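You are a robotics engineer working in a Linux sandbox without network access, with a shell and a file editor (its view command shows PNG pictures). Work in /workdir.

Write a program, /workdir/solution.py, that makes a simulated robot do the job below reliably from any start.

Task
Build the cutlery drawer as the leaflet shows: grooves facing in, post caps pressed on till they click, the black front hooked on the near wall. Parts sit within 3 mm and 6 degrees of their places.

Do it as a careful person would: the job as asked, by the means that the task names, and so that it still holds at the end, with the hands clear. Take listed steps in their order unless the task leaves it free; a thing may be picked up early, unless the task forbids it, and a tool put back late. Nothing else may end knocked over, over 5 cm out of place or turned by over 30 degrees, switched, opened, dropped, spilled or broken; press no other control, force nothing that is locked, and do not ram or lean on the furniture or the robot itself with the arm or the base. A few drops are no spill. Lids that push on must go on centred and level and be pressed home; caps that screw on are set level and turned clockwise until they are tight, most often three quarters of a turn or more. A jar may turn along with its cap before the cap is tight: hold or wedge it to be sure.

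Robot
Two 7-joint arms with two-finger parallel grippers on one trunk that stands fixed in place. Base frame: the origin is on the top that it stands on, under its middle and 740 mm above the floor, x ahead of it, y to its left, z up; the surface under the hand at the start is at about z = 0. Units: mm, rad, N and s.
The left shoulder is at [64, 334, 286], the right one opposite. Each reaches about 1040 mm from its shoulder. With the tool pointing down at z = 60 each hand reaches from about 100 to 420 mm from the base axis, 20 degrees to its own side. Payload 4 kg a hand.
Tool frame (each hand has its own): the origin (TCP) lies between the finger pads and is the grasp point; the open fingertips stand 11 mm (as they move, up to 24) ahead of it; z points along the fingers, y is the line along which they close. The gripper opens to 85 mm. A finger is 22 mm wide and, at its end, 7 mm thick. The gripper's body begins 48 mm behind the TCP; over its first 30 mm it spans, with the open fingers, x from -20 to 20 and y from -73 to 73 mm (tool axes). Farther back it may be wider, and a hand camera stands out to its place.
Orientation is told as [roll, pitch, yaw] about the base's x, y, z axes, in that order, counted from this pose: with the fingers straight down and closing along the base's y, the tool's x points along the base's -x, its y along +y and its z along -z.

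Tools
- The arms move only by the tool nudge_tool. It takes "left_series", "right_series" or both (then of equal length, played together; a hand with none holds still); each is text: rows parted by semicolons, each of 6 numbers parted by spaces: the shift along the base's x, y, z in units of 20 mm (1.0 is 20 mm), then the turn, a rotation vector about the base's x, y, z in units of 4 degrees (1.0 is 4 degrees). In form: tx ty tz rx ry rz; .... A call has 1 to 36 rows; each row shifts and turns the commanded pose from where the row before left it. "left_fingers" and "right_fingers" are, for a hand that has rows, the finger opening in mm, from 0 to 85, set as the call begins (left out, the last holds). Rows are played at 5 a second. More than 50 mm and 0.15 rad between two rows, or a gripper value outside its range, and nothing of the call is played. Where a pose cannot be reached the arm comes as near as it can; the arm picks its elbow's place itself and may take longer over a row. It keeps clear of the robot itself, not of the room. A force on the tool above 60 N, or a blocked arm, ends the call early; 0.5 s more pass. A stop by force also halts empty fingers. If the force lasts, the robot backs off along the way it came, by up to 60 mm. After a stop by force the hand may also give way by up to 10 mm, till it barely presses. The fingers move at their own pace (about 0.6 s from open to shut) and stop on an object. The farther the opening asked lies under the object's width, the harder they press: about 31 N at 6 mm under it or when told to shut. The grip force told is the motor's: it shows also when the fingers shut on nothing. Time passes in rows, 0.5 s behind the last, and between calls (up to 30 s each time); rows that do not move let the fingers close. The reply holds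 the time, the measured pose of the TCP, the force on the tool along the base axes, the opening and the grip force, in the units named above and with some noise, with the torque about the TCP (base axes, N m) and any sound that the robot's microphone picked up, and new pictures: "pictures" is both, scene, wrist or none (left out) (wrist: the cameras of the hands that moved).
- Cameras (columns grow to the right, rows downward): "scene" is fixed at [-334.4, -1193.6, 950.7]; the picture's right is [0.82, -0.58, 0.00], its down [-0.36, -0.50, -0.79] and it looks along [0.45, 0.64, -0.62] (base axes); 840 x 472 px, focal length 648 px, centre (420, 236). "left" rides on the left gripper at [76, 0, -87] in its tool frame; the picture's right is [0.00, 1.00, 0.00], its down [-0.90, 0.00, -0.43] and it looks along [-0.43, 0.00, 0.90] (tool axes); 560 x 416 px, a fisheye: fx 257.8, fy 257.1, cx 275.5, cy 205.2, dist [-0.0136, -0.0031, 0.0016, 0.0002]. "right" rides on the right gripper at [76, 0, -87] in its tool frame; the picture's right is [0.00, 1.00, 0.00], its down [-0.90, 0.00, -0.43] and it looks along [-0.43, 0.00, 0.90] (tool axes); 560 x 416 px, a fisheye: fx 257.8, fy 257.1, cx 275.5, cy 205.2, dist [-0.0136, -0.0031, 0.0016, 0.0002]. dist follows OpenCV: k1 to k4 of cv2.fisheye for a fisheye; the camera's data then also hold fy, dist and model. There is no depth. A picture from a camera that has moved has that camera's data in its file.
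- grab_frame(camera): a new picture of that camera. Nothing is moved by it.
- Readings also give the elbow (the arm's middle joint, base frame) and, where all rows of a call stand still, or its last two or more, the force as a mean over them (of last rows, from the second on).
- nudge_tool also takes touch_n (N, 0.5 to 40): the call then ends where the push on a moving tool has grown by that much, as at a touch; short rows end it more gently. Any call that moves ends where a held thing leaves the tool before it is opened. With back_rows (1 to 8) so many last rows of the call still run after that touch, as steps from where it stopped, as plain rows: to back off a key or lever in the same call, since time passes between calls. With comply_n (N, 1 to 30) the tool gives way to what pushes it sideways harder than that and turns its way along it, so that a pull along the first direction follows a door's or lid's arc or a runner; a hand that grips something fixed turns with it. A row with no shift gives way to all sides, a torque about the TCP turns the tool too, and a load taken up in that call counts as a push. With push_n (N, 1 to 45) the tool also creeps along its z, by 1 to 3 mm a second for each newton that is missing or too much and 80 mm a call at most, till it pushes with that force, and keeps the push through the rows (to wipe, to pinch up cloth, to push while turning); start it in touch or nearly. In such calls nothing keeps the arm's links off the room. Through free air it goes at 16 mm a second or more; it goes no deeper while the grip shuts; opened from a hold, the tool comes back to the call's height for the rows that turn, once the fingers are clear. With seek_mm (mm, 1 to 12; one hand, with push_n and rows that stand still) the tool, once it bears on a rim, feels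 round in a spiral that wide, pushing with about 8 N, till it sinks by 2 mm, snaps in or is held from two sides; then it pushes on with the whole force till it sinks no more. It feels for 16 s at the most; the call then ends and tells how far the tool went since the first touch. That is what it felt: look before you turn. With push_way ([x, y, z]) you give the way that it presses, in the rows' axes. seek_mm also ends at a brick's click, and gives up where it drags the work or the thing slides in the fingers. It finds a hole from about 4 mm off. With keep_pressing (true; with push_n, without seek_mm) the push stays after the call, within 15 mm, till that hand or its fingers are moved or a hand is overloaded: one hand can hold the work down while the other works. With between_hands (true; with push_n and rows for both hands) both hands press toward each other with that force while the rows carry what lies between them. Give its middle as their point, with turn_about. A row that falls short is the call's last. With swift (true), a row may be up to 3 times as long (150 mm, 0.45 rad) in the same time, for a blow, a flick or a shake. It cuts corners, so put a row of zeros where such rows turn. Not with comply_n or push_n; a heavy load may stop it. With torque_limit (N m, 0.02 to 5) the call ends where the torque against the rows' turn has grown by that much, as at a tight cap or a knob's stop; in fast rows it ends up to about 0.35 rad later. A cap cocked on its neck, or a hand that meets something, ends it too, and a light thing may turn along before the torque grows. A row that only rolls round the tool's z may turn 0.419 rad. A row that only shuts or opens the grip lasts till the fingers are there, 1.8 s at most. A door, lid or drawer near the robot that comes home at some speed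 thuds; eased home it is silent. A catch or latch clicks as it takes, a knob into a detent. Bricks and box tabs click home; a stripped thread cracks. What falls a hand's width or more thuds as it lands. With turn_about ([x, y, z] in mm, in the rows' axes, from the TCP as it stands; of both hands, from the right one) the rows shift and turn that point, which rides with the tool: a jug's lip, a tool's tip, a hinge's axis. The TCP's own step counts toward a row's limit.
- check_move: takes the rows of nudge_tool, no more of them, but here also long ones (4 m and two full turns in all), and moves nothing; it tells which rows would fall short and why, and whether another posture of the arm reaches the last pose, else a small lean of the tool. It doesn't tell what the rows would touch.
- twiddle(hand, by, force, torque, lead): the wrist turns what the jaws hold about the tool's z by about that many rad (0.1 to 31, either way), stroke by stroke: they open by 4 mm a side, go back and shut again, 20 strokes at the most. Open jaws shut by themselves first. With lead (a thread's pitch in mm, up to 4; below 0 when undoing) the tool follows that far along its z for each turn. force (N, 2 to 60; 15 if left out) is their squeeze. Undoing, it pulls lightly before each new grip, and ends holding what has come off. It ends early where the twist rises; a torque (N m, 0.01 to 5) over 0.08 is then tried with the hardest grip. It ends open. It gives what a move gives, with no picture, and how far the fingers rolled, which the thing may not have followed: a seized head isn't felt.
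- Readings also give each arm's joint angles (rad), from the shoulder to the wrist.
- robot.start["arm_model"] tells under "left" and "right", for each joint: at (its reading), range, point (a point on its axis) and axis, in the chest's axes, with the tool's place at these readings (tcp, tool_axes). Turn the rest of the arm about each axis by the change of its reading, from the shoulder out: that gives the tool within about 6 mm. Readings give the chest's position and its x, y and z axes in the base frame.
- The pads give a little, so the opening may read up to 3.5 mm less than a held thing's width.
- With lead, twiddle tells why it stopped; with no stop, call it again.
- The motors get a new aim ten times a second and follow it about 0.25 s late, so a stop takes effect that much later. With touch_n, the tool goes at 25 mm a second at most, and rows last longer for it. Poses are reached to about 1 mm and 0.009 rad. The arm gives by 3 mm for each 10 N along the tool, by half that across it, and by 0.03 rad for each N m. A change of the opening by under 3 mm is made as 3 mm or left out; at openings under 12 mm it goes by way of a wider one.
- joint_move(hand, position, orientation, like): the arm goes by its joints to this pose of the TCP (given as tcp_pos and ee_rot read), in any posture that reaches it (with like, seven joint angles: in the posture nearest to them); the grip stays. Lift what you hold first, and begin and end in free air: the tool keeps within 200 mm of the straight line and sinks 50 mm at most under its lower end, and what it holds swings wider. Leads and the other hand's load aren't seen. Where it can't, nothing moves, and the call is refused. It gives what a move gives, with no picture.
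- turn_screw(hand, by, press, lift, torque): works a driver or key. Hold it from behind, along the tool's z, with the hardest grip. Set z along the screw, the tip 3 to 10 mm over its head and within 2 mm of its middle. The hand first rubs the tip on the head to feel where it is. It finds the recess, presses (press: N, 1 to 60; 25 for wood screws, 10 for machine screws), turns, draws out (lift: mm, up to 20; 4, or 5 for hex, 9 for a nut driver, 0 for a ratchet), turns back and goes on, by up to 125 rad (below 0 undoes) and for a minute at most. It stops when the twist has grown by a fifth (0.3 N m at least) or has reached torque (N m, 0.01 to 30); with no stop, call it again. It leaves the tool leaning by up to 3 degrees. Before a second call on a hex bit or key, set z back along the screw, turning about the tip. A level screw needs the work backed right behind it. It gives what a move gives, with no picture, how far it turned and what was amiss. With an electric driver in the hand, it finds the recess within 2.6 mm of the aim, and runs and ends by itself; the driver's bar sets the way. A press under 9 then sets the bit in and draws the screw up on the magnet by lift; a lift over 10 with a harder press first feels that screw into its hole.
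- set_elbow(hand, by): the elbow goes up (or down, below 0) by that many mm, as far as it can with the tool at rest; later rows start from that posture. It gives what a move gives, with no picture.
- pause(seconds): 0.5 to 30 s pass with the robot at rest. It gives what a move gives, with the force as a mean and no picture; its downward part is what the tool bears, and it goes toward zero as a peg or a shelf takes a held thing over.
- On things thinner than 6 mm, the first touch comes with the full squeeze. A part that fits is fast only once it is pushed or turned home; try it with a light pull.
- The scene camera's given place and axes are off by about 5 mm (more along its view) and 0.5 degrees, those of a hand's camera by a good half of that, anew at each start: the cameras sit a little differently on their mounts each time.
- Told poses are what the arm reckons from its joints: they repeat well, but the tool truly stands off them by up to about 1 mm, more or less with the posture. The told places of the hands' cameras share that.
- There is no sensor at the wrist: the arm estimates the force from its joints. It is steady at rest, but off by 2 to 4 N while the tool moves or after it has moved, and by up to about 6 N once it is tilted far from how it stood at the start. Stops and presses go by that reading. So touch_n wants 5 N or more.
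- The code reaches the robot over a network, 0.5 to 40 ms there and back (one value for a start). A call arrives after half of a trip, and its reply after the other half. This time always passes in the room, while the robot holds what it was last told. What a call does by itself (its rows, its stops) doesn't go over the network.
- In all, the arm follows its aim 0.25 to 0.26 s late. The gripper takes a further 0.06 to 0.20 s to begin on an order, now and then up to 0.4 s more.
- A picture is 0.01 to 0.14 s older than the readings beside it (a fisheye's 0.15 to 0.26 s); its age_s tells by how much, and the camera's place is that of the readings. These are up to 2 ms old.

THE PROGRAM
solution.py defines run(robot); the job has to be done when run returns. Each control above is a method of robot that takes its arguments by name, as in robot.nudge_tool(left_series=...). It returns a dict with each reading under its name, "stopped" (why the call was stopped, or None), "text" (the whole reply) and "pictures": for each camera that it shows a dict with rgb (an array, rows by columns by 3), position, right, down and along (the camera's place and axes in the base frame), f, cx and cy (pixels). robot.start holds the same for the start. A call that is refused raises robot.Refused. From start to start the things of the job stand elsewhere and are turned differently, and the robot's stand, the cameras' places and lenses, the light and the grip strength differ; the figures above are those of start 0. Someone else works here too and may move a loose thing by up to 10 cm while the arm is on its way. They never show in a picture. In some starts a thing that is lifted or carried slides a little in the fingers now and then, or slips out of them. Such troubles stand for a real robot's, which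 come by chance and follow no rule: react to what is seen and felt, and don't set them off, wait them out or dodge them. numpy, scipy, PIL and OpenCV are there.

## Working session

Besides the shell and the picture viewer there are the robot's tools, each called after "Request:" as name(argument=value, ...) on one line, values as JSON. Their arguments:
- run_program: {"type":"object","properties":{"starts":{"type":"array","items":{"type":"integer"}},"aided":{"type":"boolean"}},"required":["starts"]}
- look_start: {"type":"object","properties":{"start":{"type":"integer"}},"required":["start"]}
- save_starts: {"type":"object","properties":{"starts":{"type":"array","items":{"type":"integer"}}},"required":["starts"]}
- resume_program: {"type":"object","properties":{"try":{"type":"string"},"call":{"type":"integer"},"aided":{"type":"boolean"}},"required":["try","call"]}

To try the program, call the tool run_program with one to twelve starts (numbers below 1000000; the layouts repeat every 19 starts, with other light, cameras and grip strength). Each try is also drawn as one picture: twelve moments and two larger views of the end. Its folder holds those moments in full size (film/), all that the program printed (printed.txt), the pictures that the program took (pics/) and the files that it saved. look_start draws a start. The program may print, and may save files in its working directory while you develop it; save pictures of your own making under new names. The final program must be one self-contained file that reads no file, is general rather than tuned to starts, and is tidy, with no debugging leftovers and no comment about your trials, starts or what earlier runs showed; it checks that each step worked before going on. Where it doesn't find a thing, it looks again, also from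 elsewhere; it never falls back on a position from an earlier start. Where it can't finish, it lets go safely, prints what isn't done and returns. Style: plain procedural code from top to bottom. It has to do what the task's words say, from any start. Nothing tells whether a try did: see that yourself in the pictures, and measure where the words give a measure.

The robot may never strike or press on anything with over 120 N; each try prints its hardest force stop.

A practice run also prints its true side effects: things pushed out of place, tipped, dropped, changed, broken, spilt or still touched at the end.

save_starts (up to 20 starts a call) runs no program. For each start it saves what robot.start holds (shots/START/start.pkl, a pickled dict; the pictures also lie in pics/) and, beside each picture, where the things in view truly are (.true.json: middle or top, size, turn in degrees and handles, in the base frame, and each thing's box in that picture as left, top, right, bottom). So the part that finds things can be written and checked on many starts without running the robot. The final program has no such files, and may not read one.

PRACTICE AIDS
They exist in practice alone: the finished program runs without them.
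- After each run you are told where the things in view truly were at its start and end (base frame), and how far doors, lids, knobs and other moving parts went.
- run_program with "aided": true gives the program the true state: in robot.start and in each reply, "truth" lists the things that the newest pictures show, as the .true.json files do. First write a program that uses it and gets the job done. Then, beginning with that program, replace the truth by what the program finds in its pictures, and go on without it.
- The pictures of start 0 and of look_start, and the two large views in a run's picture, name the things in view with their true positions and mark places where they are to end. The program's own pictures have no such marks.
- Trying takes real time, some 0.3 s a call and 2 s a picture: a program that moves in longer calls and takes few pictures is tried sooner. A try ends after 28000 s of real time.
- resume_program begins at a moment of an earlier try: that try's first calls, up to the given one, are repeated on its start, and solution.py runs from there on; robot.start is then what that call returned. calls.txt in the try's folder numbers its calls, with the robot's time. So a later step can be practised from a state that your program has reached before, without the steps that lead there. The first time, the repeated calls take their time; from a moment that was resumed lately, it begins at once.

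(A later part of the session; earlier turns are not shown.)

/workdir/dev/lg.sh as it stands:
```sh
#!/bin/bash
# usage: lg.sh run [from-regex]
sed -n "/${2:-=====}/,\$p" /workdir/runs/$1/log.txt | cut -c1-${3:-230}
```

Request:
run_program(starts=[0,1,16])

```text
start 0: the program ran to its end; ended at 658 s after 364 calls; force stops 0; side effects: none; picture: runs/011_start0/film.png
truly, at the start (base frame, mm): long drawer wall middle [290.0, 45.0, 34.0], turned -90.0 degrees; short drawer wall middle [260.0, -480.0, 34.0], turned 180.0 degrees; drawer bin middle [404.0, -544.0, 28.0], turned 1.0 degrees; long drawer wall middle [345.0, 45.0, 34.0], turned -90.0 degrees; short drawer wall middle [260.0, -524.0, 34.0], turned 180.0 degrees; drawer bin middle [316.0, -754.0, 28.0], turned -170.0 degrees; long divider middle [400.0, 45.0, 25.0], turned -90.0 degrees; cross divider middle [260.0, -568.0, 25.0], turned 0.0 degrees; cross divider middle [260.0, -612.0, 25.0], turned 0.0 degrees; cross divider middle [260.0, -656.0, 25.0], turned 0.0 degrees; hook-on drawer front middle [212.0, 45.0, 44.0], turned -90.0 degrees; post cap middle [183.0, -135.0, 8.0], turned -37.0 degrees; post cap middle [167.0, -263.0, 8.0], turned -142.0 degrees; post cap middle [129.0, -199.0, 8.0], turned -96.0 degrees; post cap middle [155.0, -422.0, 8.0], turned -99.0 degrees; drawer leaflet middle [602.0, -77.0, 133.0], turned -91.0 degrees
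truly, at the end (base frame, mm): long drawer wall middle [250.0, -278.0, 42.0], turned 90.0 degrees; short drawer wall middle [349.0, -176.0, 17.0], turned -47.0 degrees; drawer bin middle [310.0, -247.0, 57.0], turned 90.0 degrees; long drawer wall middle [431.0, -280.0, 42.0], turned -90.0 degrees; short drawer wall middle [337.0, -393.0, 48.0], turned 162.0 degrees; drawer bin middle [383.0, -312.0, 50.0], turned -90.0 degrees; long divider middle [299.0, -278.0, 21.0], turned -84.0 degrees; cross divider middle [340.0, -320.0, 23.0], turned -33.0 degrees; cross divider middle [341.0, -279.0, 50.0], turned -1.0 degrees; cross divider middle [336.0, -210.0, 68.0], turned 2.0 degrees; hook-on drawer front middle [212.0, 45.0, 44.0], turned -90.0 degrees; post cap middle [431.0, -150.0, 81.0], turned 0.0 degrees; post cap middle [167.0, -263.0, 8.0], turned -142.0 degrees; post cap middle [251.0, -149.0, 80.0], turned -97.0 degrees; post cap middle [431.0, -409.0, 80.0], turned -159.0 degrees; valve cartridge middle [190.0, 525.0, 26.0], turned -90.0 degrees
Not done: the grip failed

start 1: the program ran to its end; ended at 345 s after 198 calls; force stops 0; side effects: dr bin is still touched; picture: runs/011_start1/film.png
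truly, at the start (base frame, mm): long drawer wall middle [340.0, 495.0, 34.0], turned -90.0 degrees; short drawer wall middle [310.0, -30.0, 34.0], turned 180.0 degrees; drawer bin middle [274.0, -301.0, 28.0], turned 138.0 degrees; long drawer wall middle [395.0, 495.0, 34.0], turned -90.0 degrees; short drawer wall middle [310.0, -74.0, 34.0], turned 180.0 degrees; drawer bin middle [441.0, -242.0, 28.0], turned 180.0 degrees; long divider middle [450.0, 495.0, 25.0], turned -90.0 degrees; cross divider middle [310.0, -118.0, 25.0], turned 0.0 degrees; cross divider middle [310.0, -162.0, 25.0], turned 0.0 degrees; cross divider middle [310.0, -206.0, 25.0], turned 0.0 degrees; hook-on drawer front middle [262.0, 495.0, 44.0], turned -90.0 degrees; post cap middle [219.0, 272.0, 8.0], turned -124.0 degrees; post cap middle [186.0, 219.0, 8.0], turned -121.0 degrees; post cap middle [162.0, 147.0, 8.0], turned 109.0 degrees; post cap middle [223.0, 170.0, 8.0], turned 23.0 degrees; drawer bottom middle [390.0, 170.0, 40.0], turned -90.0 degrees
truly, at the end (base frame, mm): long drawer wall middle [299.0, 172.0, 43.0], turned 90.0 degrees; short drawer wall middle [390.0, 301.0, 42.0], turned 0.0 degrees; drawer bin middle [274.0, -301.0, 28.0], turned 138.0 degrees; long drawer wall middle [480.0, 170.0, 42.0], turned -90.0 degrees; short drawer wall middle [390.0, 41.0, 42.0], turned 180.0 degrees; drawer bin middle [240.0, -601.0, 290.0], turned -147.0 degrees; long divider middle [391.0, 170.0, 33.0], turned -90.0 degrees; cross divider middle [391.0, 106.0, 33.0], turned -1.0 degrees; cross divider middle [386.0, 170.0, 62.0], turned 0.0 degrees; cross divider middle [390.0, 234.0, 58.0], turned -1.0 degrees; hook-on drawer front middle [262.0, 495.0, 44.0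], turned -90.0 degrees; post cap middle [219.0, 272.0, 8.0], turned -124.0 degrees; post cap middle [186.0, 219.0, 8.0], turned -121.0 degrees; post cap middle [162.0, 147.0, 8.0], turned 109.0 degrees; post cap middle [223.0, 170.0, 8.0], turned 23.0 degrees; trim bell middle [250.0, 825.0, 17.0], turned -90.0 degrees
Not done: the right hand did not get there (it fell short)

start 16: the program crashed; ended at 317 s after 189 calls; force stops 0; side effects: dr bin is still touched; picture: runs/011_start16/film.png
truly, at the start (base frame, mm): long drawer wall middle [340.0, 495.0, 34.0], turned -90.0 degrees; short drawer wall middle [310.0, -30.0, 34.0], turned 180.0 degrees; drawer bin middle [465.0, -97.0, 28.0], turned 104.0 degrees; long drawer wall middle [505.0, 517.0, 30.0], turned -89.0 degrees; short drawer wall middle [310.0, -74.0, 34.0], turned 180.0 degrees; drawer bin middle [448.0, -201.0, 28.0], turned 11.0 degrees; long divider middle [450.0, 495.0, 25.0], turned -90.0 degrees; cross divider middle [310.0, -118.0, 25.0], turned 0.0 degrees; cross divider middle [310.0, -162.0, 25.0], turned 0.0 degrees; cross divider middle [310.0, -206.0, 25.0], turned 0.0 degrees; hook-on drawer front middle [262.0, 495.0, 44.0], turned -90.0 degrees; post cap middle [172.0, 246.0, 8.0], turned 3.0 degrees; post cap middle [167.0, 183.0, 8.0], turned -116.0 degrees; post cap middle [198.0, 130.0, 8.0], turned -112.0 degrees; post cap middle [257.0, 29.0, 8.0], turned 84.0 degrees; drawer leaflet middle [647.0, 396.0, 133.0], turned -89.0 degrees
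truly, at the end (base frame, mm): long drawer wall middle [300.0, 172.0, 42.0], turned 90.0 degrees; short drawer wall middle [391.0, 301.0, 42.0], turned 0.0 degrees; drawer bin middle [231.0, 597.0, 292.0], turned 148.0 degrees; long drawer wall middle [481.0, 171.0, 42.0], turned -90.0 degrees; short drawer wall middle [389.0, 40.0, 42.0], turned -180.0 degrees; drawer bin middle [448.0, -201.0, 28.0], turned 11.0 degrees; long divider middle [390.0, 172.0, 33.0], turned -90.0 degrees; cross divider middle [390.0, 108.0, 33.0], turned 0.0 degrees; cross divider middle [383.0, 173.0, 63.0], turned -11.0 degrees; cross divider middle [390.0, 235.0, 33.0], turned 0.0 degrees; hook-on drawer front middle [262.0, 495.0, 44.0], turned -90.0 degrees; post cap middle [172.0, 246.0, 8.0], turned 3.0 degrees; post cap middle [167.0, 183.0, 8.0], turned -116.0 degrees; post cap middle [198.0, 130.0, 8.0], turned -112.0 degrees; post cap middle [257.0, 29.0, 8.0], turned 84.0 degrees; trim bell middle [250.0, 825.0, 17.0], turned -90.0 degrees
Not done: the left hand did not get there (it fell short)
Traceback (most recent call last):
  File "solution.py", line 1021, in run
    park(hand)
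    ~~~~^^^^^^
  File "solution.py", line 681, in park
    travel(hand, park_pose(hand))
    ~~~~~~^^^^^^^^^^^^^^^^^^^^^^^
  File "solution.py", line 677, in travel
    raise Trouble("the %s hand did not get there (%s)" % (hand, stopped or "it fell short"))
<run_path>.Trouble: the left hand did not get there (it fell short)
```

```bash
cd /workdir; dev/lg.sh 011_start1 ===== 200 | head -150
```

```text
===== 0 long wall 55.5
   72.9 l 14 to [395.5 497.  164.3] err [ 0.  -0.8  0.4] [-0.1 -0.2 -0.2] F [-0.1, -0.1, 0.0] M [-0.11, -0.04, -0.07] w 45.2  
  view 15 pick_up
# near 0.76 0.94
# pre long wall left [395.07 495.34   4.26   0.     0.     1.57] [ -0.     0.   -54.3   -0.     0.    -3.14]
   74.6 l 4 to [395.1 495.3  92.6] err [-0.4  0.2  0. ] [ 0.   0.1 -0.1] F [-0.8, -0.6, -0.6] M [-0.14, -0.01, -0.03] w 28.4  
   76.5 l 7 to [395.1 495.3  58.6] err [ 0.2 -0.  -0.3] [ 0.   0.1 -0.1] F [-0.3, -1.6, 0.8] M [0.09, 0.04, 0.01] w 28.4 {'touch_n': 7} 
   78.0 l 3 to [395.1 495.3  58.6] err [ 0.2 -0.  -0.4] [-0.  -0.  -0.1] F [-0.2, -1.7, 0.4] M [0.11, -0.01, -0.04] w 10.0  
   79.7 l 6 to [395.1 495.3 158.6] err [-0.4  0.4  0.2] [-0.   0.1 -0. ] F [1.1, -1.3, -1.7] M [0.2, 0.24, -0.1] w 10.0  
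   82.2 l 10 to [480.8 171.1 136.1] err [-0.4  0.1 -0.5] [0.  0.1 0.1] F [-0.6, -0.4, 0.7] M [0.07, -0.09, -0.07] w 10.0  
  view 16 sight
# held [-0.36 -1.02 -0.27] [-0.   -0.26  0.05] 100 0.81
# drawer [-0.05  0.07  0.66] [ 0.04  0.01 -0.09] 279 0.93
# room 67.0 [-0.   -0.02 -0.  ] 0.78
   83.2 l 2 to [479.8 170.5 128.4] err [-0.7  0.3 -0. ] [0.2 0.1 0.1] F [-0.6, 0.4, 0.2] M [0.02, -0.16, 0.06] w 10.0 {'touch_n': 12} 
   83.9 l 1 to [479.8 170.5 128.4] err [ 0.4  0.7 -0.1] [0.2 0.1 0.2] F [-0.5, 0.3, -0.3] M [-0.09, 0.01, -0.02] w 10.0  
# at rim 72.0 [ 0.879 -0.312 -0.138  0.002 -0.004  0.004]
   87.2 l 14 to [479.8 170.5 122.9] err [0.1 0.3 0.4] [0.2 0.1 0.1] F [-0.9, 0.2, -0.2] M [-0.07, -0.17, -0.15] w 10.0  
# wiggled 0.8 -3.14 [ 0.1  -0.22  0.1 ]
# room 12.0 [ 0.   -0.02 -0.  ] 0.78
   89.9 l 11 to [479.8 170.6  70.4] err [ 0.5  0.2 -0.5] [0.2 0.1 0.1] F [0.3, 0.0, -0.6] M [-0.14, -0.03, -0.04] w 10.0 {'touch_n': 12} 
   91.2 l 4 to [479.8 170.6  63.9] err [0.7 0.4 2.2] [0.2 0.1 0.2] F [-0.9, 0.5, 4.4] M [0.01, -0.07, 0.07] w 10.0 {'touch_n': 10} 
# seated -0.34
   92.3 l 3 to [479.8 170.6  66.4] err [ 0.7  0.4 -0.4] [0.2 0.1 0.2] F [-0.2, -0.3, -0.1] M [0.01, -0.14, 0.07] w 28.4  
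   93.5 l 3 to [479.8 170.6 106.4] err [0.1 0.4 0.3] [ 0.2 -0.   0.2] F [0.1, 0.9, -0.5] M [-0.33, 0.04, -0.05] w 28.4  
   94.6 l 3 to [479.8 170.6 172.3] err [-0.6  0.1  0.1] [ 0.1 -0.   0.2] F [-1.7, -0.8, -1.5] M [0.01, -0.19, -0.07] w 45.2  
  view 17 fit_part
# drawer [-0.34  0.05  2.47] [0.07 0.1  0.03] 531 0.92
# built [ 0.59 -0.34 -0.08] [ 0.01 -0.01 -0.06] 191 0.9 0.7
===== 1 long wall 94.6
   97.2 l 10 to [340.8 497.  165. ] err [0.6 0.9 0.1] [-0.1 -0.   0. ] F [-0.5, -1.0, 0.8] M [0.07, -0.03, 0.08] w 45.2  
  view 18 pick_up
# near 0.7 0.88
# pre long wall left [340.52 495.97   4.08   0.     0.     1.57] [ -0.     0.   -54.3   -0.     0.    -3.14]
   98.8 l 4 to [340.5 496.   92.4] err [ 0.5  0.  -0.9] [ 0.   0.1 -0.1] F [-0.1, 0.4, -1.2] M [-0.22, 0.01, -0.12] w 28.4  
  100.8 l 7 to [340.5 496.   58.4] err [ 0.5 -0.2  0.3] [ 0.   0.1 -0.1] F [-0.5, 0.5, 0.6] M [-0.03, -0.15, -0.02] w 28.4 {'touch_n': 7} 
  102.3 l 3 to [340.5 496.   58.4] err [ 0.4 -0.2  0.2] [-0.1  0.1 -0.1] F [-0.7, 0.6, 0.5] M [-0.07, -0.06, -0.02] w 10.0  
  104.0 l 6 to [340.5 496.  158.4] err [0.4 0.1 0.7] [-0.   0.1  0. ] F [0.5, 0.4, -1.4] M [-0.1, 0.25, -0.06] w 10.0  
  109.9 l 27 to [300.1 171.3 140. ] err [ 0.3 -0.6  1.1] [ 0.1 -0.1 -0.1] F [-0.2, 0.9, -0.8] M [-0.06, 0.05, -0.05] w 10.0  
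  view 19 sight
# held [ 2.48 -0.9  -1.43] [-0.    0.51  0.1 ] 97 0.8
# drawer [-0.19 -0.49 -2.5 ] [-0.08  0.08  0.05] 479 0.95
# room 67.0 [ 0.   -0.02 -0.  ] 0.78
  111.1 l 3 to [300.9 168.4 128.2] err [ 0.6 -0.7  1.3] [ 0.3 -0.3  0. ] F [0.9, 0.4, -1.1] M [-0.17, 0.07, 0.12] w 10.0 {'touch_n': 12} 
  111.8 l 1 to [300.9 168.4 128.2] err [ 0.4  0.3 -0.6] [0.1 0.3 0.1] F [1.0, -0.1, -0.9] M [-0.09, 0.1, -0.01] w 10.0  
# at rim 72.0 [-0.356  0.084 -0.55  -0.006  0.001  0.002]
  115.1 l 14 to [300.9 168.4 122.7] err [ 0.1  0.5 -0.5] [0.1 0.3 0. ] F [0.1, -0.8, -1.4] M [0.1, 0.11, -0.06] w 10.0  
# wiggled 0.8 -3.95 [-0.33  0.08  0.01]
# room 12.0 [-0.   -0.02 -0.  ] 0.78
  117.8 l 11 to [300.7 168.4  70.2] err [ 0.1  0.2 -0.3] [0.1 0.2 0.1] F [0.4, 0.8, -0.1] M [-0.28, 0.2, 0.04] w 10.0 {'touch_n': 12} 
  119.3 l 4 to [300.7 168.5  63.7] err [ 0.3 -0.1  3.3] [0.3 0.2 0. ] F [-1.2, 1.1, 0.9] M [-0.14, -0.02, 0.0] w 10.0 {'touch_n': 10} ["stopped in row 4 (left hand): the force on the tool changed by a
# seated 0.86
  120.5 l 3 to [300.7 168.5  66.2] err [ 0.2  0.  -0.4] [-0.2  0.   0. ] F [-0.1, 1.3, 0.6] M [-0.25, 0.08, -0.04] w 28.4  
  121.6 l 3 to [300.7 168.5 106.2] err [0.3 0.  0.2] [-0.2 -0.1  0.1] F [0.1, 0.0, -1.0] M [0.07, 0.18, 0.09] w 28.4  
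  122.7 l 3 to [300.7 168.5 172. ] err [ 0.1 -0.2 -0.3] [-0.3 -0.2  0.1] F [-0.3, -0.1, -0.9] M [-0.1, -0.05, -0.01] w 45.2  
  view 20 fit_part
# drawer [0.18 0.03 1.95] [-0.04  0.01  0.07] 741 0.9
# built [ 0.63 -0.06 -0.  ] [ 0.    0.03 -0.05] 190 0.99 0.94
===== 2 short wall 122.7
  131.4 l 38 to [309.7 -30.7 150.8] err [-1.1 -0.7 -0.9] [ 0.2 -0.2 -0. ] F [-0.1, 0.7, -0.2] M [-0.19, 0.11, -0.03] w 45.2  
  view 21 pick_up
# near 0.53 0.94
# pre short wall left [309.68 -29.56   4.6    0.     0.    -0.  ] [ -0.     0.   -54.3   -0.     0.    -3.14]
  133.0 l 4 to [309.7 -29.6  92.9] err [-0.5 -0.1 -1. ] [ 0.3 -0.1 -0.2] F [0.1, 0.6, 0.3] M [-0.2, 0.03, -0.09] w 28.4  
  135.0 l 7 to [309.7 -29.6  58.9] err [-0.5 -0.2 -0.4] [ 0.3 -0.1 -0.2] F [0.4, -0.3, -1.1] M [-0.12, -0.09, 0.04] w 28.4 {'touch_n': 7} 
  136.6 l 3 to [309.7 -29.6  58.9] err [-0.5 -0.  -0.5] [-0.2 -0.3 -0.2] F [0.9, -0.5, -0.9] M [0.0, 0.18, 0.01] w 10.0  
  138.3 l 6 to [309.7 -29.6 158.9] err [0.1 0.5 0.3] [ 0.1 -0.2 -0.2] F [-0.8, 1.0, -1.6] M [-0.28, 0.01, 0.02] w 10.0  
  144.2 l 27 to [391.  300.9 138.5] err [ 0.8 -0.4 -1. ] [ 0.2  0.  -0.2] F [1.0, -0.4, -0.8] M [-0.03, 0.3, -0.08] w 10.0  
  view 22 sight
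# held [ 0.26 -0.97  0.02] [-0.   -0.02  0.19] 85 0.87
# drawer [ 0.19  1.   -2.02] [-0.01 -0.   -0.13] 568 0.91
# room 67.0 [-0.   -0.01 -0.  ] 0.79
  145.2 l 2 to [391.2 300.9 128.5] err [ 0.2 -0.6 -0.7] [ 0.2  0.2 -0.4] F [0.4, 0.6, -1.2] M [-0.22, 0.11, -0.08] w 10.0 {'touch_n': 12} 
  145.9 l 1 to [391.2 300.9 128.5] err [ 0.1 -0.6  0.4] [0.2 0.1 0.2] F [0.5, 0.6, -0.9] M [-0.14, 0.14, 0.04] w 10.0  
# at rim 72.0 [-0.035  0.435  0.439 -0.003 -0.001  0.003]
  149.2 l 14 to [391.2 300.9 123. ] err [ 0.6 -0.5  0.5] [0.1 0.1 0.1] F [-0.2, -0.3, -0.6] M [-0.22, 0.0, -0.13] w 10.0  
# wiggled 0.8 -2.96 [-0.07 -0.05  0.05]
# room 12.0 [ 0.   -0.02  0.  ] 0.78
  151.9 l 11 to [391.  300.9  70.5] err [ 0.5 -0.6  0.1] [-0.   0.2  0.2] F [0.1, -0.4, -1.5] M [-0.13, 0.28, -0.01] w 10.0 {'touch_n': 12} 
  153.5 l 4 to [391.  300.9  64. ] err [ 0.6 -0.6  2.4] [-0.2 -0.1  0.2] F [-0.1, 0.0, 0.5] M [-0.14, 0.03, -0.01] w 10.0 {'touch_n': 10} ["stopped in row 4 (left hand): the force on the tool changed 
# seated -0.07
  154.6 l 3 to [391.  300.9  66.5] err [-0.2  0.4 -0.1] [0.3 0.3 0.1] F [0.1, -0.5, -0.2] M [0.03, 0.05, 0.02] w 28.0  
  155.7 l 3 to [391.  300.9 106.5] err [-0.1 -0.  -0.2] [0.3 0.2 0.2] F [0.3, 0.0, -1.0] M [-0.06, 0.1, -0.07] w 28.0  
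  156.8 l 3 to [391.  300.9 159. ] err [-0.   0.7  0.2] [0.3 0.2 0.2] F [0.5, 0.2, -0.8] M [-0.08, 0.26, -0.09] w 45.2  
  view 23 fit_part
# drawer [-0.55 -0.04  2.02] [-0.03  0.    0.13] 795 0.92
# built [-0.26 -0.38  0.01] [ 0.01  0.01 -0.03] 127 0.99 0.94
===== 3 short wall 156.8
  159.8 l 11 to [310.8 -74.2 151.5] err [-0.5  0.1  0.5] [ 0.   0.2 -0.2] F [-0.8, 0.2, -0.7] M [-0.19, -0.08, -0.09] w 45.2  
  view 24 pick_up
# near 0.73 0.94
# pre short wall left [310.52 -72.76   4.33   0.     0.     0.  ] [  0.    0.  -54.3   0.    0.    0. ]
  161.4 l 4 to [310.5 -72.8  92.6] err [ 0.1  0.2 -0. ] [0.2 0.2 0.2] F [0.6, 0.3, -0.8] M [-0.12, 0.18, -0.1] w 28.0  
  163.3 l 7 to [310.5 -72.8  58.6] err [-0.   0.2  0.4] [0.1 0.2 0.2] F [-0.3, 0.1, -1.2] M [-0.19, 0.04, -0.05] w 28.0 {'touch_n': 7} 
  164.6 l 3 to [310.5 -72.8  58.6] err [ 0.7 -0.   0.3] [-0.   0.2  0.1] F [-0.5, -1.0, -1.4] M [-0.14, 0.08, -0.04] w 10.0  
  166.3 l 6 to [310.5 -72.8 158.6] err [0.1 0.5 0.6] [0.1 0.2 0.2] F [0.6, 0.5, -2.3] M [-0.1, 0.09, -0.05] w 10.0  
  168.0 l 6 to [391.1  41.8 139.4] err [0.  0.6 0.2] [ 0.2  0.4 -0. ] F [1.7, -0.3, -0.8] M [-0.16, 0.19, -0.01] w 10.0  
  view 25 sight
# held [ 1.13 -0.93  0.12] [-0.   -0.04  0.01] 88 0.94
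# drawer [ 1.27 -0.36 -2.13] [ 0.01  0.01 -0.06] 646 0.95
# room 67.0 [ 0.   -0.01  0.  ] 0.79
  169.2 l 3 to [391.1  40.5 129.3] err [ 0.3 -0.1  0.6] [ 0.  -0.2  0. ] F [0.3, -0.5, -0.5] M [0.05, 0.14, -0.02] w 10.0 {'touch_n': 12} 
  169.9 l 1 to [391.1  40.5 129.3] err [ 0.2 -0.   0.4] [ 0.  -0.2  0. ] F [0.3, -0.3, -0.5] M [0.04, 0.15, -0.02] w 10.0  
# at rim 72.0 [ 0.375  0.028  0.37   0.001 -0.003  0.   ]
  173.2 l 14 to [391.1  40.5 123.8] err [-0.3  0.1 -0. ] [ 0.  -0.2  0. ] F [0.2, 0.0, -1.2] M [-0.03, 0.22, 0.06] w 10.0  
# wiggled 0.8 -3.53 [ 0.03 -0.17  0.01]
# room 12.0 [ 0.02 -0.02  0.  ] 0.78
  176.0 l 11 to [390.9  40.5  71.3] err [ 0.5 -0.1 -0.1] [ 0.  -0.2  0. ] F [-0.5, -0.4, -1.0] M [0.04, -0.12, 0.0] w 10.0 {'touch_n': 12} 
  177.3 l 4 to [390.9  40.4  64.8] err [ 0.4 -0.4  2. ] [ 0.  -0.2  0. ] F [-0.4, 0.1, 4.4] M [0.21, 0.0, 0.02] w 10.0 {'touch_n': 10} 
# seated -0.53
  178.4 l 3 to [390.9  40.4  67.3] err [-0.1  0.1 -0.3] [ 0.  -0.2  0. ] F [-0.1, -0.5, -0.8] M [-0.02, 0.01, -0.16] w 28.0  
  179.5 l 3 to [390.9  40.4 107.3] err [ 0.5 -0.1 -0.1] [ 0.  -0.2  0. ] F [-0.3, -0.3, -0.8] M [-0.02, -0.04, -0.01] w 28.0  
  180.6 l 3 to [390.9  40.4 159.8] err [ 0.4 -0.1  0.1] [-0.1 -0.2  0. ] F [-1.3, -0.4, -0.7] M [-0.02, -0.18, 0.03] w 45.2  
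  view 26 fit_part
# drawer [-1.13 -0.37  1.24] [ 0.11  0.03 -0.1 ] 841 0.93
# built [ 0.61 -0.2   0.09] [ 0.01 -0.01  0.01] 128 1.0 0.94
===== 4 long divider 180.6
  184.2 l 14 to [450.7 497.4 153.3] err [ 0.1  0.3 -0. ] [ 0.1 -0.1  0.1] F [0.2, 0.1, -1.4] M [-0.15, 0.12, -0.1] w 45.2  
  view 27 pick_up
# near 0.53 0.88
# pre long divider left [449.6  495.58   4.16   0.     0.     1.57] [  0.     0.   -42.26   0.     0.     0.  ]
  185.9 l 4 to [449.6 495.6  74.4] err [ 0.1 -1.2 -0.6] [ 0.1 -0.  -0.1] F [1.1, 1.3, 0.0] M [-0.16, 0.19, 0.06] w 26.0  
  187.6 l 6 to [449.6 495.6  46.4] err [-0.3 -0.3 -0.2] [ 0.1 -0.  -0.1] F [0.5, 0.7, 0.2] M [-0.19, -0.02, -0.03] w 26.0 {'touch_n': 7} 
  189.1 l 3 to [449.6 495.6  46.4] err [-0.2 -0.2 -0. ] [ 0.1 -0.1 -0.1] F [0.4, 0.1, 0.3] M [-0.18, 0.01, -0.1] w 6.0  
  190.8 l 6 to [449.6 495.6 146.4] err [-0.1 -0.4  0.7] [ 0.1 -0.1 -0. ] F [0.2, 0.6, -2.5] M [0.0, -0.05, -0.1] w 6.0  
  193.3 l 10 to [390.3 170.7 126.1] err [0.  0.1 0.7] [0.  0.2 0.1] F [0.1, 1.3, 0.0] M [-0.24, -0.05, -0.02] w 6.0  
  view 28 sight
# held [ 0.76 -0.59  1.34] [ 0.   -0.01  0.29] 99 0.93
# drawer [ 0.03  0.56 -1.56] [-0.04 -0.08  0.16] 737 0.93
# room 67.0 [ 0.08 -0.44  0.18] 0.49
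  194.3 l 2 to [391.2 170.7 117.8] err [ 0.2  0.3 -0.1] [0.  0.4 0.1] F [-0.1, 0.6, 0.1] M [0.01, 0.06, 0.0] w 6.0 {'touch_n': 12} 
  195.1 l 1 to [391.2 170.7 117.8] err [ 0.   0.5 -0.2] [ 0.2 -0.2  0.1] F [-0.2, 0.3, 0.1] M [0.03, -0.01, -0.09] w 6.0  
# at rim 72.0 [ 0.715 -0.166 -0.226 -0.003 -0.004  0.002]
  198.4 l 14 to [391.1 170.7 112.3] err [ 0.5 -0.2 -0. ] [ 0.2 -0.2  0.1] F [0.4, 0.7, -0.8] M [-0.14, 0.19, -0.12] w 6.0  
# wiggled 0.8 -3.52 [-0.16 -0.25  0.11]
# room 12.0 [ 0.1  -0.44  0.18] 0.49
  201.1 l 11 to [391.  170.7  59.8] err [ 0.7 -0.1 -1. ] [ 0.2 -0.2  0.1] F [0.5, -0.4, -1.3] M [0.13, 0.2, -0.11] w 6.0 {'touch_n': 12} 
  202.7 l 4 to [391.  170.7  53.3] err [ 0.7 -0.5  3.1] [ 0.1 -0.2  0.1] F [0.3, -0.1, 1.1] M [-0.37, 0.21, -0.09] w 6.0 {'touch_n': 10} ["stopped in row 4 (left hand): the force on the tool changed b
# seated 0.57
  203.8 l 3 to [391.  170.7  55.8] err [-0.1  0.8 -0.1] [ 0.  -0.2  0.1] F [0.2, 0.4, 0.3] M [-0.26, 0.07, 0.04] w 26.0  
  204.9 l 3 to [391.  170.7  95.8] err [-0.2  0.4 -0.4] [-0.   0.1  0.1] F [-0.2, 1.1, -1.0] M [-0.21, 0.0, 0.04] w 26.0  
  206.5 l 3 to [391.  170.7 163.7] err [-0.5  0.4 -0.2] [-0.   0.2  0.1] F [0.6, -0.7, -1.2] M [-0.02, 0.12, -0.08] w 44.8  
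  view 29 fit_part
# drawer [ 0.22 -0.56  0.09] [-0.09 -0.02 -0.02] 919 0.91
# built [ 0.71 -0.43 -0.08] [-0.06  0.08 -0.  ] 203 0.97 0.8
===== 5 cross divider 206.5
  209.9 l 14 to [ 330.5 -118.3  141.7] err [-0.7  0.8 -0.4] [-0.1  0.2 -0.1] F [-0.2, 1.0, -1.1] M [-0.24, -0.01, -0.06] w 44.8  
  view 30 pick_up
# near 0.54 0.88
# pre cross divider left [ 310.59 -117.55    3.88    0.      0.     -0.01] [ 20.     0.   -42.26   0.     0.     0.  ]
```

View /workdir/runs/011_start1/film.png

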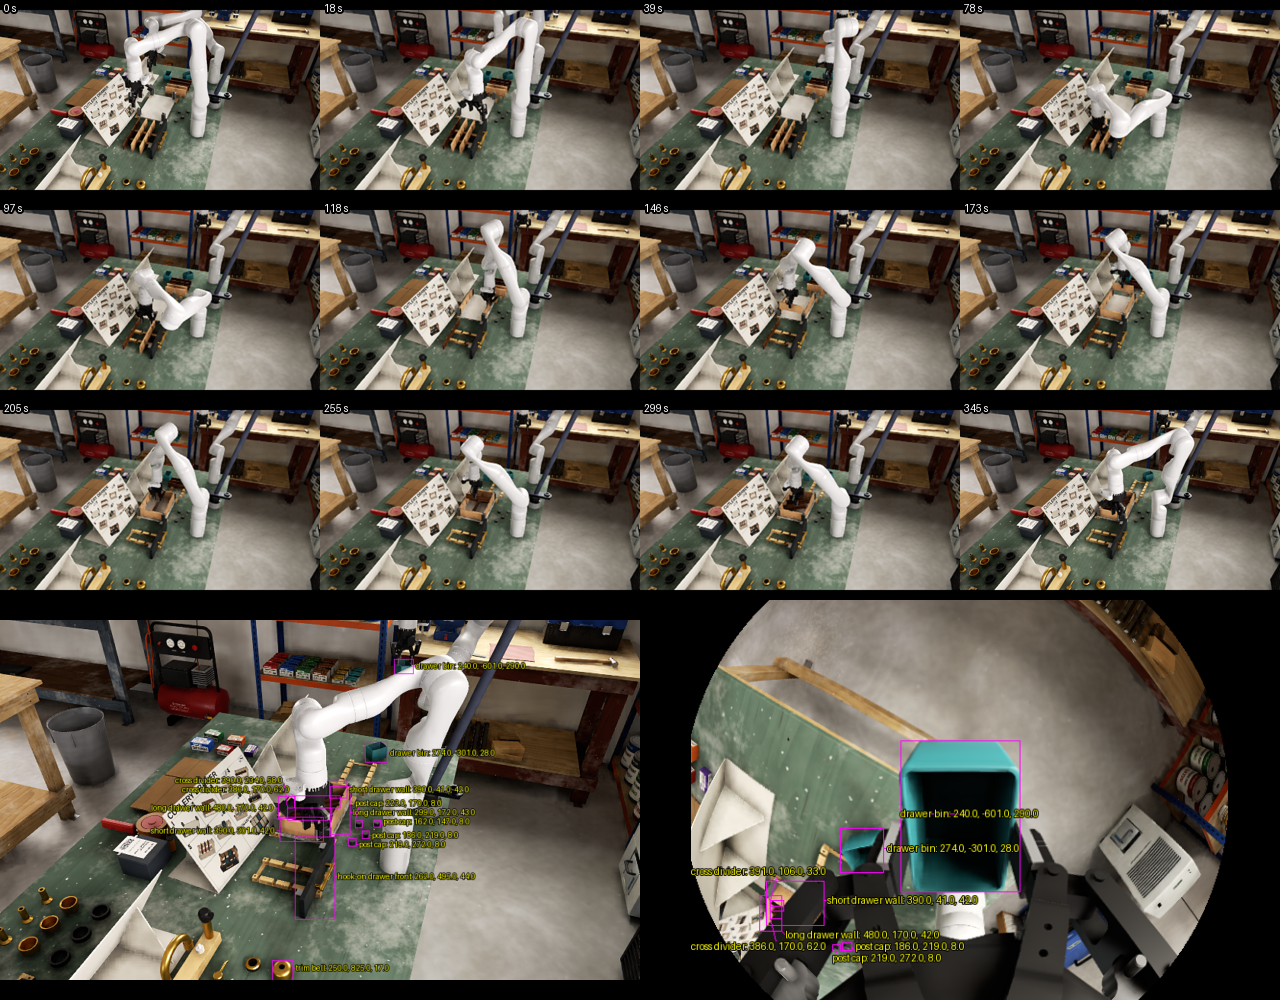

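```bash
cd /workdir && wc -l src/*.py dev/*.py && cat mk.sh && cat src/10_shapes.py src/20_vision.py
```

```text
  174 src/10_shapes.py
  139 src/20_vision.py
  174 src/30_search.py
  216 src/40_arms.py
  318 src/50_steps.py
   57 dev/cal0.py
   55 dev/ds.py
   10 dev/ed.py
   39 dev/rec.py
   49 dev/vw.py
   22 dev/x1.py
   25 dev/x2.py
   24 dev/x3.py
   37 dev/x4.py
   20 dev/x5.py
   69 dev/xlib.py
 1428 total
#!/bin/bash
cd /workdir; cat src/[1-9]*.py dev/rec.py "$@" > solution.py; python -m pyflakes solution.py 2>/dev/null || python -m py_compile solution.py
"""Builds the cutlery drawer in the leaflet's order.

Each part is found with the hand cameras, measured again from close by, gripped,
measured in the fingers, eased into its place and then checked there.
Units are mm, rad and N. Poses are 4 x 4 matrices in the robot's base frame.
"""
import itertools
from dataclasses import dataclass
from types import SimpleNamespace

import cv2
import numpy as np
from scipy.ndimage import gaussian_filter1d, minimum_filter1d
from scipy.optimize import minimize
from scipy.spatial.transform import Rotation

HANDS = ("left", "right")
DEG = np.pi / 180
cell = SimpleNamespace()  # what is known of the robot and the things, filled in by run()


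class Trouble(Exception):
    """A step did not work out."""


# ---------------------------------------------------------------- poses

def pose(x=0.0, y=0.0, z=0.0, rx=0.0, ry=0.0, rz=0.0):
    """A shift and a rotation vector as a pose."""
    matrix = np.eye(4)
    matrix[:3, :3] = cv2.Rodrigues(np.array([rx, ry, rz], float))[0]
    matrix[:3, 3] = x, y, z
    return matrix


def unpose(matrix):
    return np.r_[matrix[:3, 3], Rotation.from_matrix(matrix[:3, :3]).as_rotvec()]


def between(first, second):
    """The second pose in the axes of the first."""
    return np.linalg.inv(first) @ second


def apply(matrix, points):
    return np.asarray(points, float) @ matrix[:3, :3].T + matrix[:3, 3]


def raised(matrix, by):
    return pose(z=by) @ matrix


def at_height(matrix, z):
    return raised(matrix, z - matrix[2, 3])


def heading(matrix):
    return np.arctan2(matrix[1, 0], matrix[0, 0])


def wrap(angle):
    return (angle + np.pi) % (2 * np.pi) - np.pi


def unit(vectors):
    return vectors / (np.linalg.norm(vectors, axis=-1, keepdims=True) + 1e-12)


DOWN = pose(rx=np.pi)  # fingers down, the camera on the +x side
HALF_TURN = pose(rz=np.pi)


# ---------------------------------------------------------------- shapes
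# A shape is a set of boxes (x0, x1, y0, y1, z0, z1) with points along its edges. A part's
# x runs along it, its grooves or hooks face +y and its origin is the middle of its foot.

@dataclass(eq=False)
class Shape:
    name: str
    colour: str
    size: np.ndarray
    boxes: np.ndarray
    edges: np.ndarray
    cuts: tuple = ()


@dataclass(eq=False)
class Part:
    form: Shape
    at: np.ndarray
    score: float = 0.0


def inside(boxes, points, margin=0.0):
    points = points[:, None]
    return ((points > boxes[:, 0::2] - margin) & (points < boxes[:, 1::2] + margin)).all(2).any(1)


def shape(name, colour, size, boxes, spacing=3.0):
    """Each edge point has a tangent and the normals of the two faces that meet there."""
    boxes, axes, rows = np.array(boxes, float), np.eye(3), []
    for box, along in itertools.product(boxes, range(3)):
        a, b = (along + 1) % 3, (along + 2) % 3
        start, end = box[2 * along:2 * along + 2]
        count = max(2, int((end - start) / spacing))
        for side_a, side_b in itertools.product((0, 1), repeat=2):
            corner = axes[a] * box[2 * a + side_a] + axes[b] * box[2 * b + side_b]
            for t in np.linspace(start, end, count + 2)[1:-1]:
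                rows.append([corner + axes[along] * t, axes[along],
                             axes[a] * (2 * side_a - 1), axes[b] * (2 * side_b - 1)])
    rows = np.array(rows)
    point, first, second = rows[:, 0], 0.2 * rows[:, 2], 0.2 * rows[:, 3]
    covered = inside(boxes, point + first - second) | inside(boxes, point - first + second)
    return Shape(name, colour, np.array(size, float), boxes, rows[~covered])


def spans(length, cuts):
    """The stretches of a board that its 7 mm cuts leave."""
    ends = [-length / 2] + [c + side for c in cuts for side in (-3.5, 3.5)] + [length / 2]
    return list(zip(ends[0::2], ends[1::2]))


def wall_shape(name, length, grooves):
    boxes = [(-length / 2, length / 2, -5, 1, 0, 60)]
    boxes += [(a, b, 1, 5, 0, 60) for a, b in spans(length, grooves)]
    wall = shape(name, "pale", (length, 10, 60), boxes)
    wall.cuts = grooves
    return wall


def divider_shape(name, length, notches, whole, notched):
    boxes = [(-length / 2, length / 2, -3, 3, *whole)]
    boxes += [(a, b, -3, 3, *notched) for a, b in spans(length, notches)]
    return shape(name, "brown", (length, 6, 42), boxes)


def cap_shape():
    cap = shape("post cap", "black", (24, 24, 15), [(-8.4, 8.4, -8.4, 8.4, 0, 15)])
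    angles = np.arange(36) * 10 * DEG
    out = np.c_[np.cos(angles), np.sin(angles), 0 * angles]
    cap.edges = np.array([[12 * o + (0, 0, z), (-o[1], o[0], 0), o, (0, 0, up)]
                          for o in out for z, up in ((0, -1), (15, 1))])
    return cap


def bottom_shape():
    boxes = [(-102, 102, -142, 142, 4, FLOOR)]
    post = [(-6, 12, -6, 12), (-12, -5.8, -12, -5.8), (5.8, 12, -12, -6), (-12, -6, 5.8, 12)]
    for (x, y), (x0, x1, y0, y1) in itertools.product(POSTS, post):
        boxes.append((*sorted(x + np.sign(x) * np.array([x0, x1])),
                      *sorted(y + np.sign(y) * np.array([y0, y1])), FLOOR, RIM))
    bottom = shape("drawer bottom", "white", (204, 284, FLOOR), boxes, 4.0)
    bottom.edges = bottom.edges[bottom.edges[:, 0, 2] >= FLOOR]
    return bottom


RACK, FLOOR, RIM = 4.0, 12.0, 72.0  # heights of the racks' slots, the drawer's floor and its posts
GROOVES = (-64, 0, 64)
POSTS = [(90, 130), (90, -130), (-90, 130), (-90, -130)]
BOTTOM = bottom_shape()
LONG_WALL = wall_shape("long wall", 245, GROOVES)
SHORT_WALL = wall_shape("short wall", 165, (0,))
LONG_DIVIDER = divider_shape("long divider", 257, GROOVES, (0, 21), (21, 42))
CROSS_DIVIDER = divider_shape("cross divider", 177, (0,), (21, 42), (0, 21))
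BIN = shape("bin", "teal", (79, 55, 56), [
    (-39.5, 39.5, -27.5, -25.5, 0, 56), (-39.5, 39.5, 25.5, 27.5, 0, 56),
    (-39.5, -37.5, -25.5, 25.5, 0, 56), (37.5, 39.5, -25.5, 25.5, 0, 56),
    (-37.5, 37.5, -25.5, 25.5, 0, 2)])
CAP = cap_shape()
FRONT = shape("front", "black", (284, 14, 80), [
    (-142, 142, -7, 7, 0, 80),
    (-116, -92, 7, 29, 65, 68), (-116, -92, 26, 29, 51, 65),
    (92, 116, 7, 29, 65, 68), (92, 116, 26, 29, 51, 65)])
FORMS = [LONG_WALL, SHORT_WALL, LONG_DIVIDER, CROSS_DIVIDER, BIN, CAP, FRONT]


# ---------------------------------------------------------------- cameras

def project(view, points):
    """Columns and rows of points in a hand camera's fisheye picture."""
    local = (points - view.camera[:3, 3]) @ view.camera[:3, :3]
    off_axis = np.hypot(local[..., 0], local[..., 1])
    angle = np.arctan2(off_axis, local[..., 2])
    scale = angle * np.polyval(view.bend, angle ** 2) / np.maximum(off_axis, 1e-9)
    return local[..., :2] * scale[..., None] * view.focal + view.centre


def sample(image, pixels):
    """The picture's values at any array of pixels."""
    flat = pixels.reshape(-1, 2).astype(np.float32)
    padded = np.resize(flat, (len(flat) // 1024 + 1, 1024, 2))
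    values = cv2.remap(image, padded, None, cv2.INTER_LINEAR, borderMode=cv2.BORDER_REPLICATE)
    return values.reshape(-1, *image.shape[2:])[:len(flat)].reshape(pixels.shape[:-1] + image.shape[2:])


def finger_lead(width):
    """How far the fingertips stand ahead of the TCP at this opening."""
    return np.sqrt(57.0 ** 2 - (width / 2 - 5) ** 2) - 32.7


def hand_outline(width):
    """Boxes in the tool's frame that hide things from its camera."""
    boxes, lead, half = [(-22, 22, -42, 42, -200, -56)], finger_lead(width), width / 2
    for side in (-1, 1):
        boxes.append((-12.5, 12.5, *sorted(side * (half + np.array([-0.3, 12]))), -30, lead + 2))
        boxes.append((-21, 21, *sorted(side * (half + np.array([-0.6, 14]))), -45, lead - 41))
        boxes.append((-21, 21, *sorted(side * np.array([min(half, 5 + half / 2) - 0.6, half + 14])), -110, -38))
        boxes.append((-10, 10, *sorted(side * np.array([half + 10, 90])), -110, lead - 47))
    return np.array(boxes, float)


def make_view(hand, picture, tool, width):
    told = np.eye(4)
    told[:3] = np.array([picture[key] for key in ("right", "down", "along", "position")]).T
    rgb = np.asarray(picture["rgb"], np.float32)
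    return SimpleNamespace(
        hand=hand, rgb=rgb, told=told, camera=told @ cell.mount[hand], tool=tool,
        outline=hand_outline(width), focal=np.array([picture["f"], picture["fy"]]),
        centre=np.array([picture["cx"], picture["cy"]]), bend=np.r_[picture["dist"][::-1], 1.0])


def crossed(boxes, frame, eye, points):
    """Whether the line from each point to the eye passes through one of the boxes."""
    back = np.linalg.inv(frame)
    start = apply(back, points)[:, None]
    ray = apply(back, eye) - start + 1e-9
    hull = np.c_[boxes[:, 0::2].min(0), boxes[:, 1::2].max(0)].reshape(1, 6)
    hit = np.ones(len(points), bool)
    for group in (hull, boxes):
        first, second = ((group[:, k::2] - start[hit]) / ray[hit] for k in (0, 1))
        enter = np.maximum(np.minimum(first, second).max(2), 0)
        leave = np.minimum(np.maximum(first, second).min(2), 1)
        hit[hit] = (enter < leave).any(1)
    return hit


def visible(view, points, things=()):
    """Whether points are in the picture, hidden neither by the hand nor by things (shape, pose)."""
    pixels = project(view, points)
    size = np.array(view.rgb.shape[1::-1])
    shown = ((pixels > 5) & (pixels < size - 6)).all(1)
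    shown &= np.linalg.norm(pixels - size / 2, axis=1) < size[0] / 2 - 12
    for boxes, frame in [(view.outline, view.tool)] + [(s.boxes, at) for s, at in things]:
        shown[shown] = ~crossed(boxes, frame, view.camera[:3, 3], points[shown])
    return shown


# ---------------------------------------------------------------- fitting a shape's edges

def edges_in_view(view, form, at, others):
    """The edge points that this view should show."""
    edges = form.edges
    eye = apply(np.linalg.inv(at), view.camera[:3, 3])
    facing = np.einsum("nkj,nj->nk", edges[:, 2:], unit(eye - edges[:, 0]))
    edges = edges[facing.max(1) > 0.2]
    clear = edges[:, 0] + 0.3 * (edges[:, 2] + edges[:, 3])
    return edges[visible(view, apply(at, clear), [(form, at)] + list(others))]


def edge_profiles(view, at, edges, reach):
    """The strength of the colour step at each quarter pixel across each edge point."""
    pixels = project(view, apply(at, edges[:, 0]))
    along = unit(project(view, apply(at, edges[:, 0] + edges[:, 1])) - pixels)
    across = along @ np.array([[0, 1], [-1, 0]])
    steps = np.arange(-4 * reach - 8, 4 * reach + 9) / 4
    grid = pixels[:, None] + steps[:, None] * across[:, None]
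    colours = np.mean([sample(view.rgb, grid + k * along[:, None]) for k in (-1.5, -0.5, 0.5, 1.5)], 0)
    slope = 4 * np.linalg.norm(gaussian_filter1d(colours, 2.5, axis=1, order=1), axis=2)
    level = gaussian_filter1d(colours.mean(2), 8, axis=1)
    return pixels, across, slope[:, 8:-8], (slope / (3.0 + 0.03 * level))[:, 8:-8]


def find_edges(view, at, edges, reach):
    """Where the picture has a step near each edge point, its direction and how sure that is."""
    pixels, across, slope, contrast = edge_profiles(view, at, edges, reach)
    steps = np.linspace(-reach, reach, slope.shape[1])
    peaks = (slope[:, 1:-1] >= slope[:, :-2]) & (slope[:, 1:-1] > slope[:, 2:])
    merit = peaks * (np.sqrt(contrast) * np.exp(-0.5 * (steps / reach) ** 2))[:, 1:-1]
    rows, best = np.arange(len(edges)), merit.argmax(1) + 1
    before, peak, after = (slope[rows, best + k] for k in (-1, 0, 1))
    nudge = np.clip((before - after) / (2 * (before - 2 * peak + after) - 1e-9), -1, 1) / 4
    sure = np.clip(contrast[rows, best] - 0.6, 0, 1) * peaks.any(1)
    return pixels + across * (steps[best] + nudge)[:, None], across, sure


def settle(arrange, guess, spread, reaches):
    """Moves the unknowns till the edges of the (view, shape, pose, others) that arrange gives
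    for them lie on the pictures' edges. Spread says how far each may be from its guess.
    Returns them, and each edge point with whether it was found."""
    guess, spread = np.array(guess, float), np.array(spread, float)
    values, free = guess.copy(), np.flatnonzero(spread)
    for reach in reaches:
        marks = []
        for view, form, at, others in arrange(values):
            edges = edges_in_view(view, form, at, others)
            marks.append((edges, *find_edges(view, at, edges, reach)))
        sure = np.concatenate([mark[3] for mark in marks])

        def misses(trial):
            return np.concatenate([((project(view, apply(at, edges[:, 0])) - found) * across).sum(1)
                                   for (view, _, at, _), (edges, found, across, _) in zip(arrange(trial), marks)])

        miss = misses(values)
        slopes = np.array([(misses(values + 0.01 * spread * np.eye(len(values))[k]) - miss) / 0.01 for k in free]).T
        step = np.zeros(len(free))
        for scale in np.geomspace(reach, reach / 5, 8):
            weight = 2 * sure / (1 + ((miss + slopes @ step) / scale) ** 2) ** 2
            weighted = slopes.T * weight
            step = -np.linalg.solve(weighted @ slopes + np.eye(len(free)),
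                                    weighted @ miss + (values - guess)[free] / spread[free])
        values[free] += step * spread[free]
    found = (np.abs(misses(values)) < 1.0) & (sure > 0.2)
    return values, np.concatenate([mark[0] for mark in marks]), found
```

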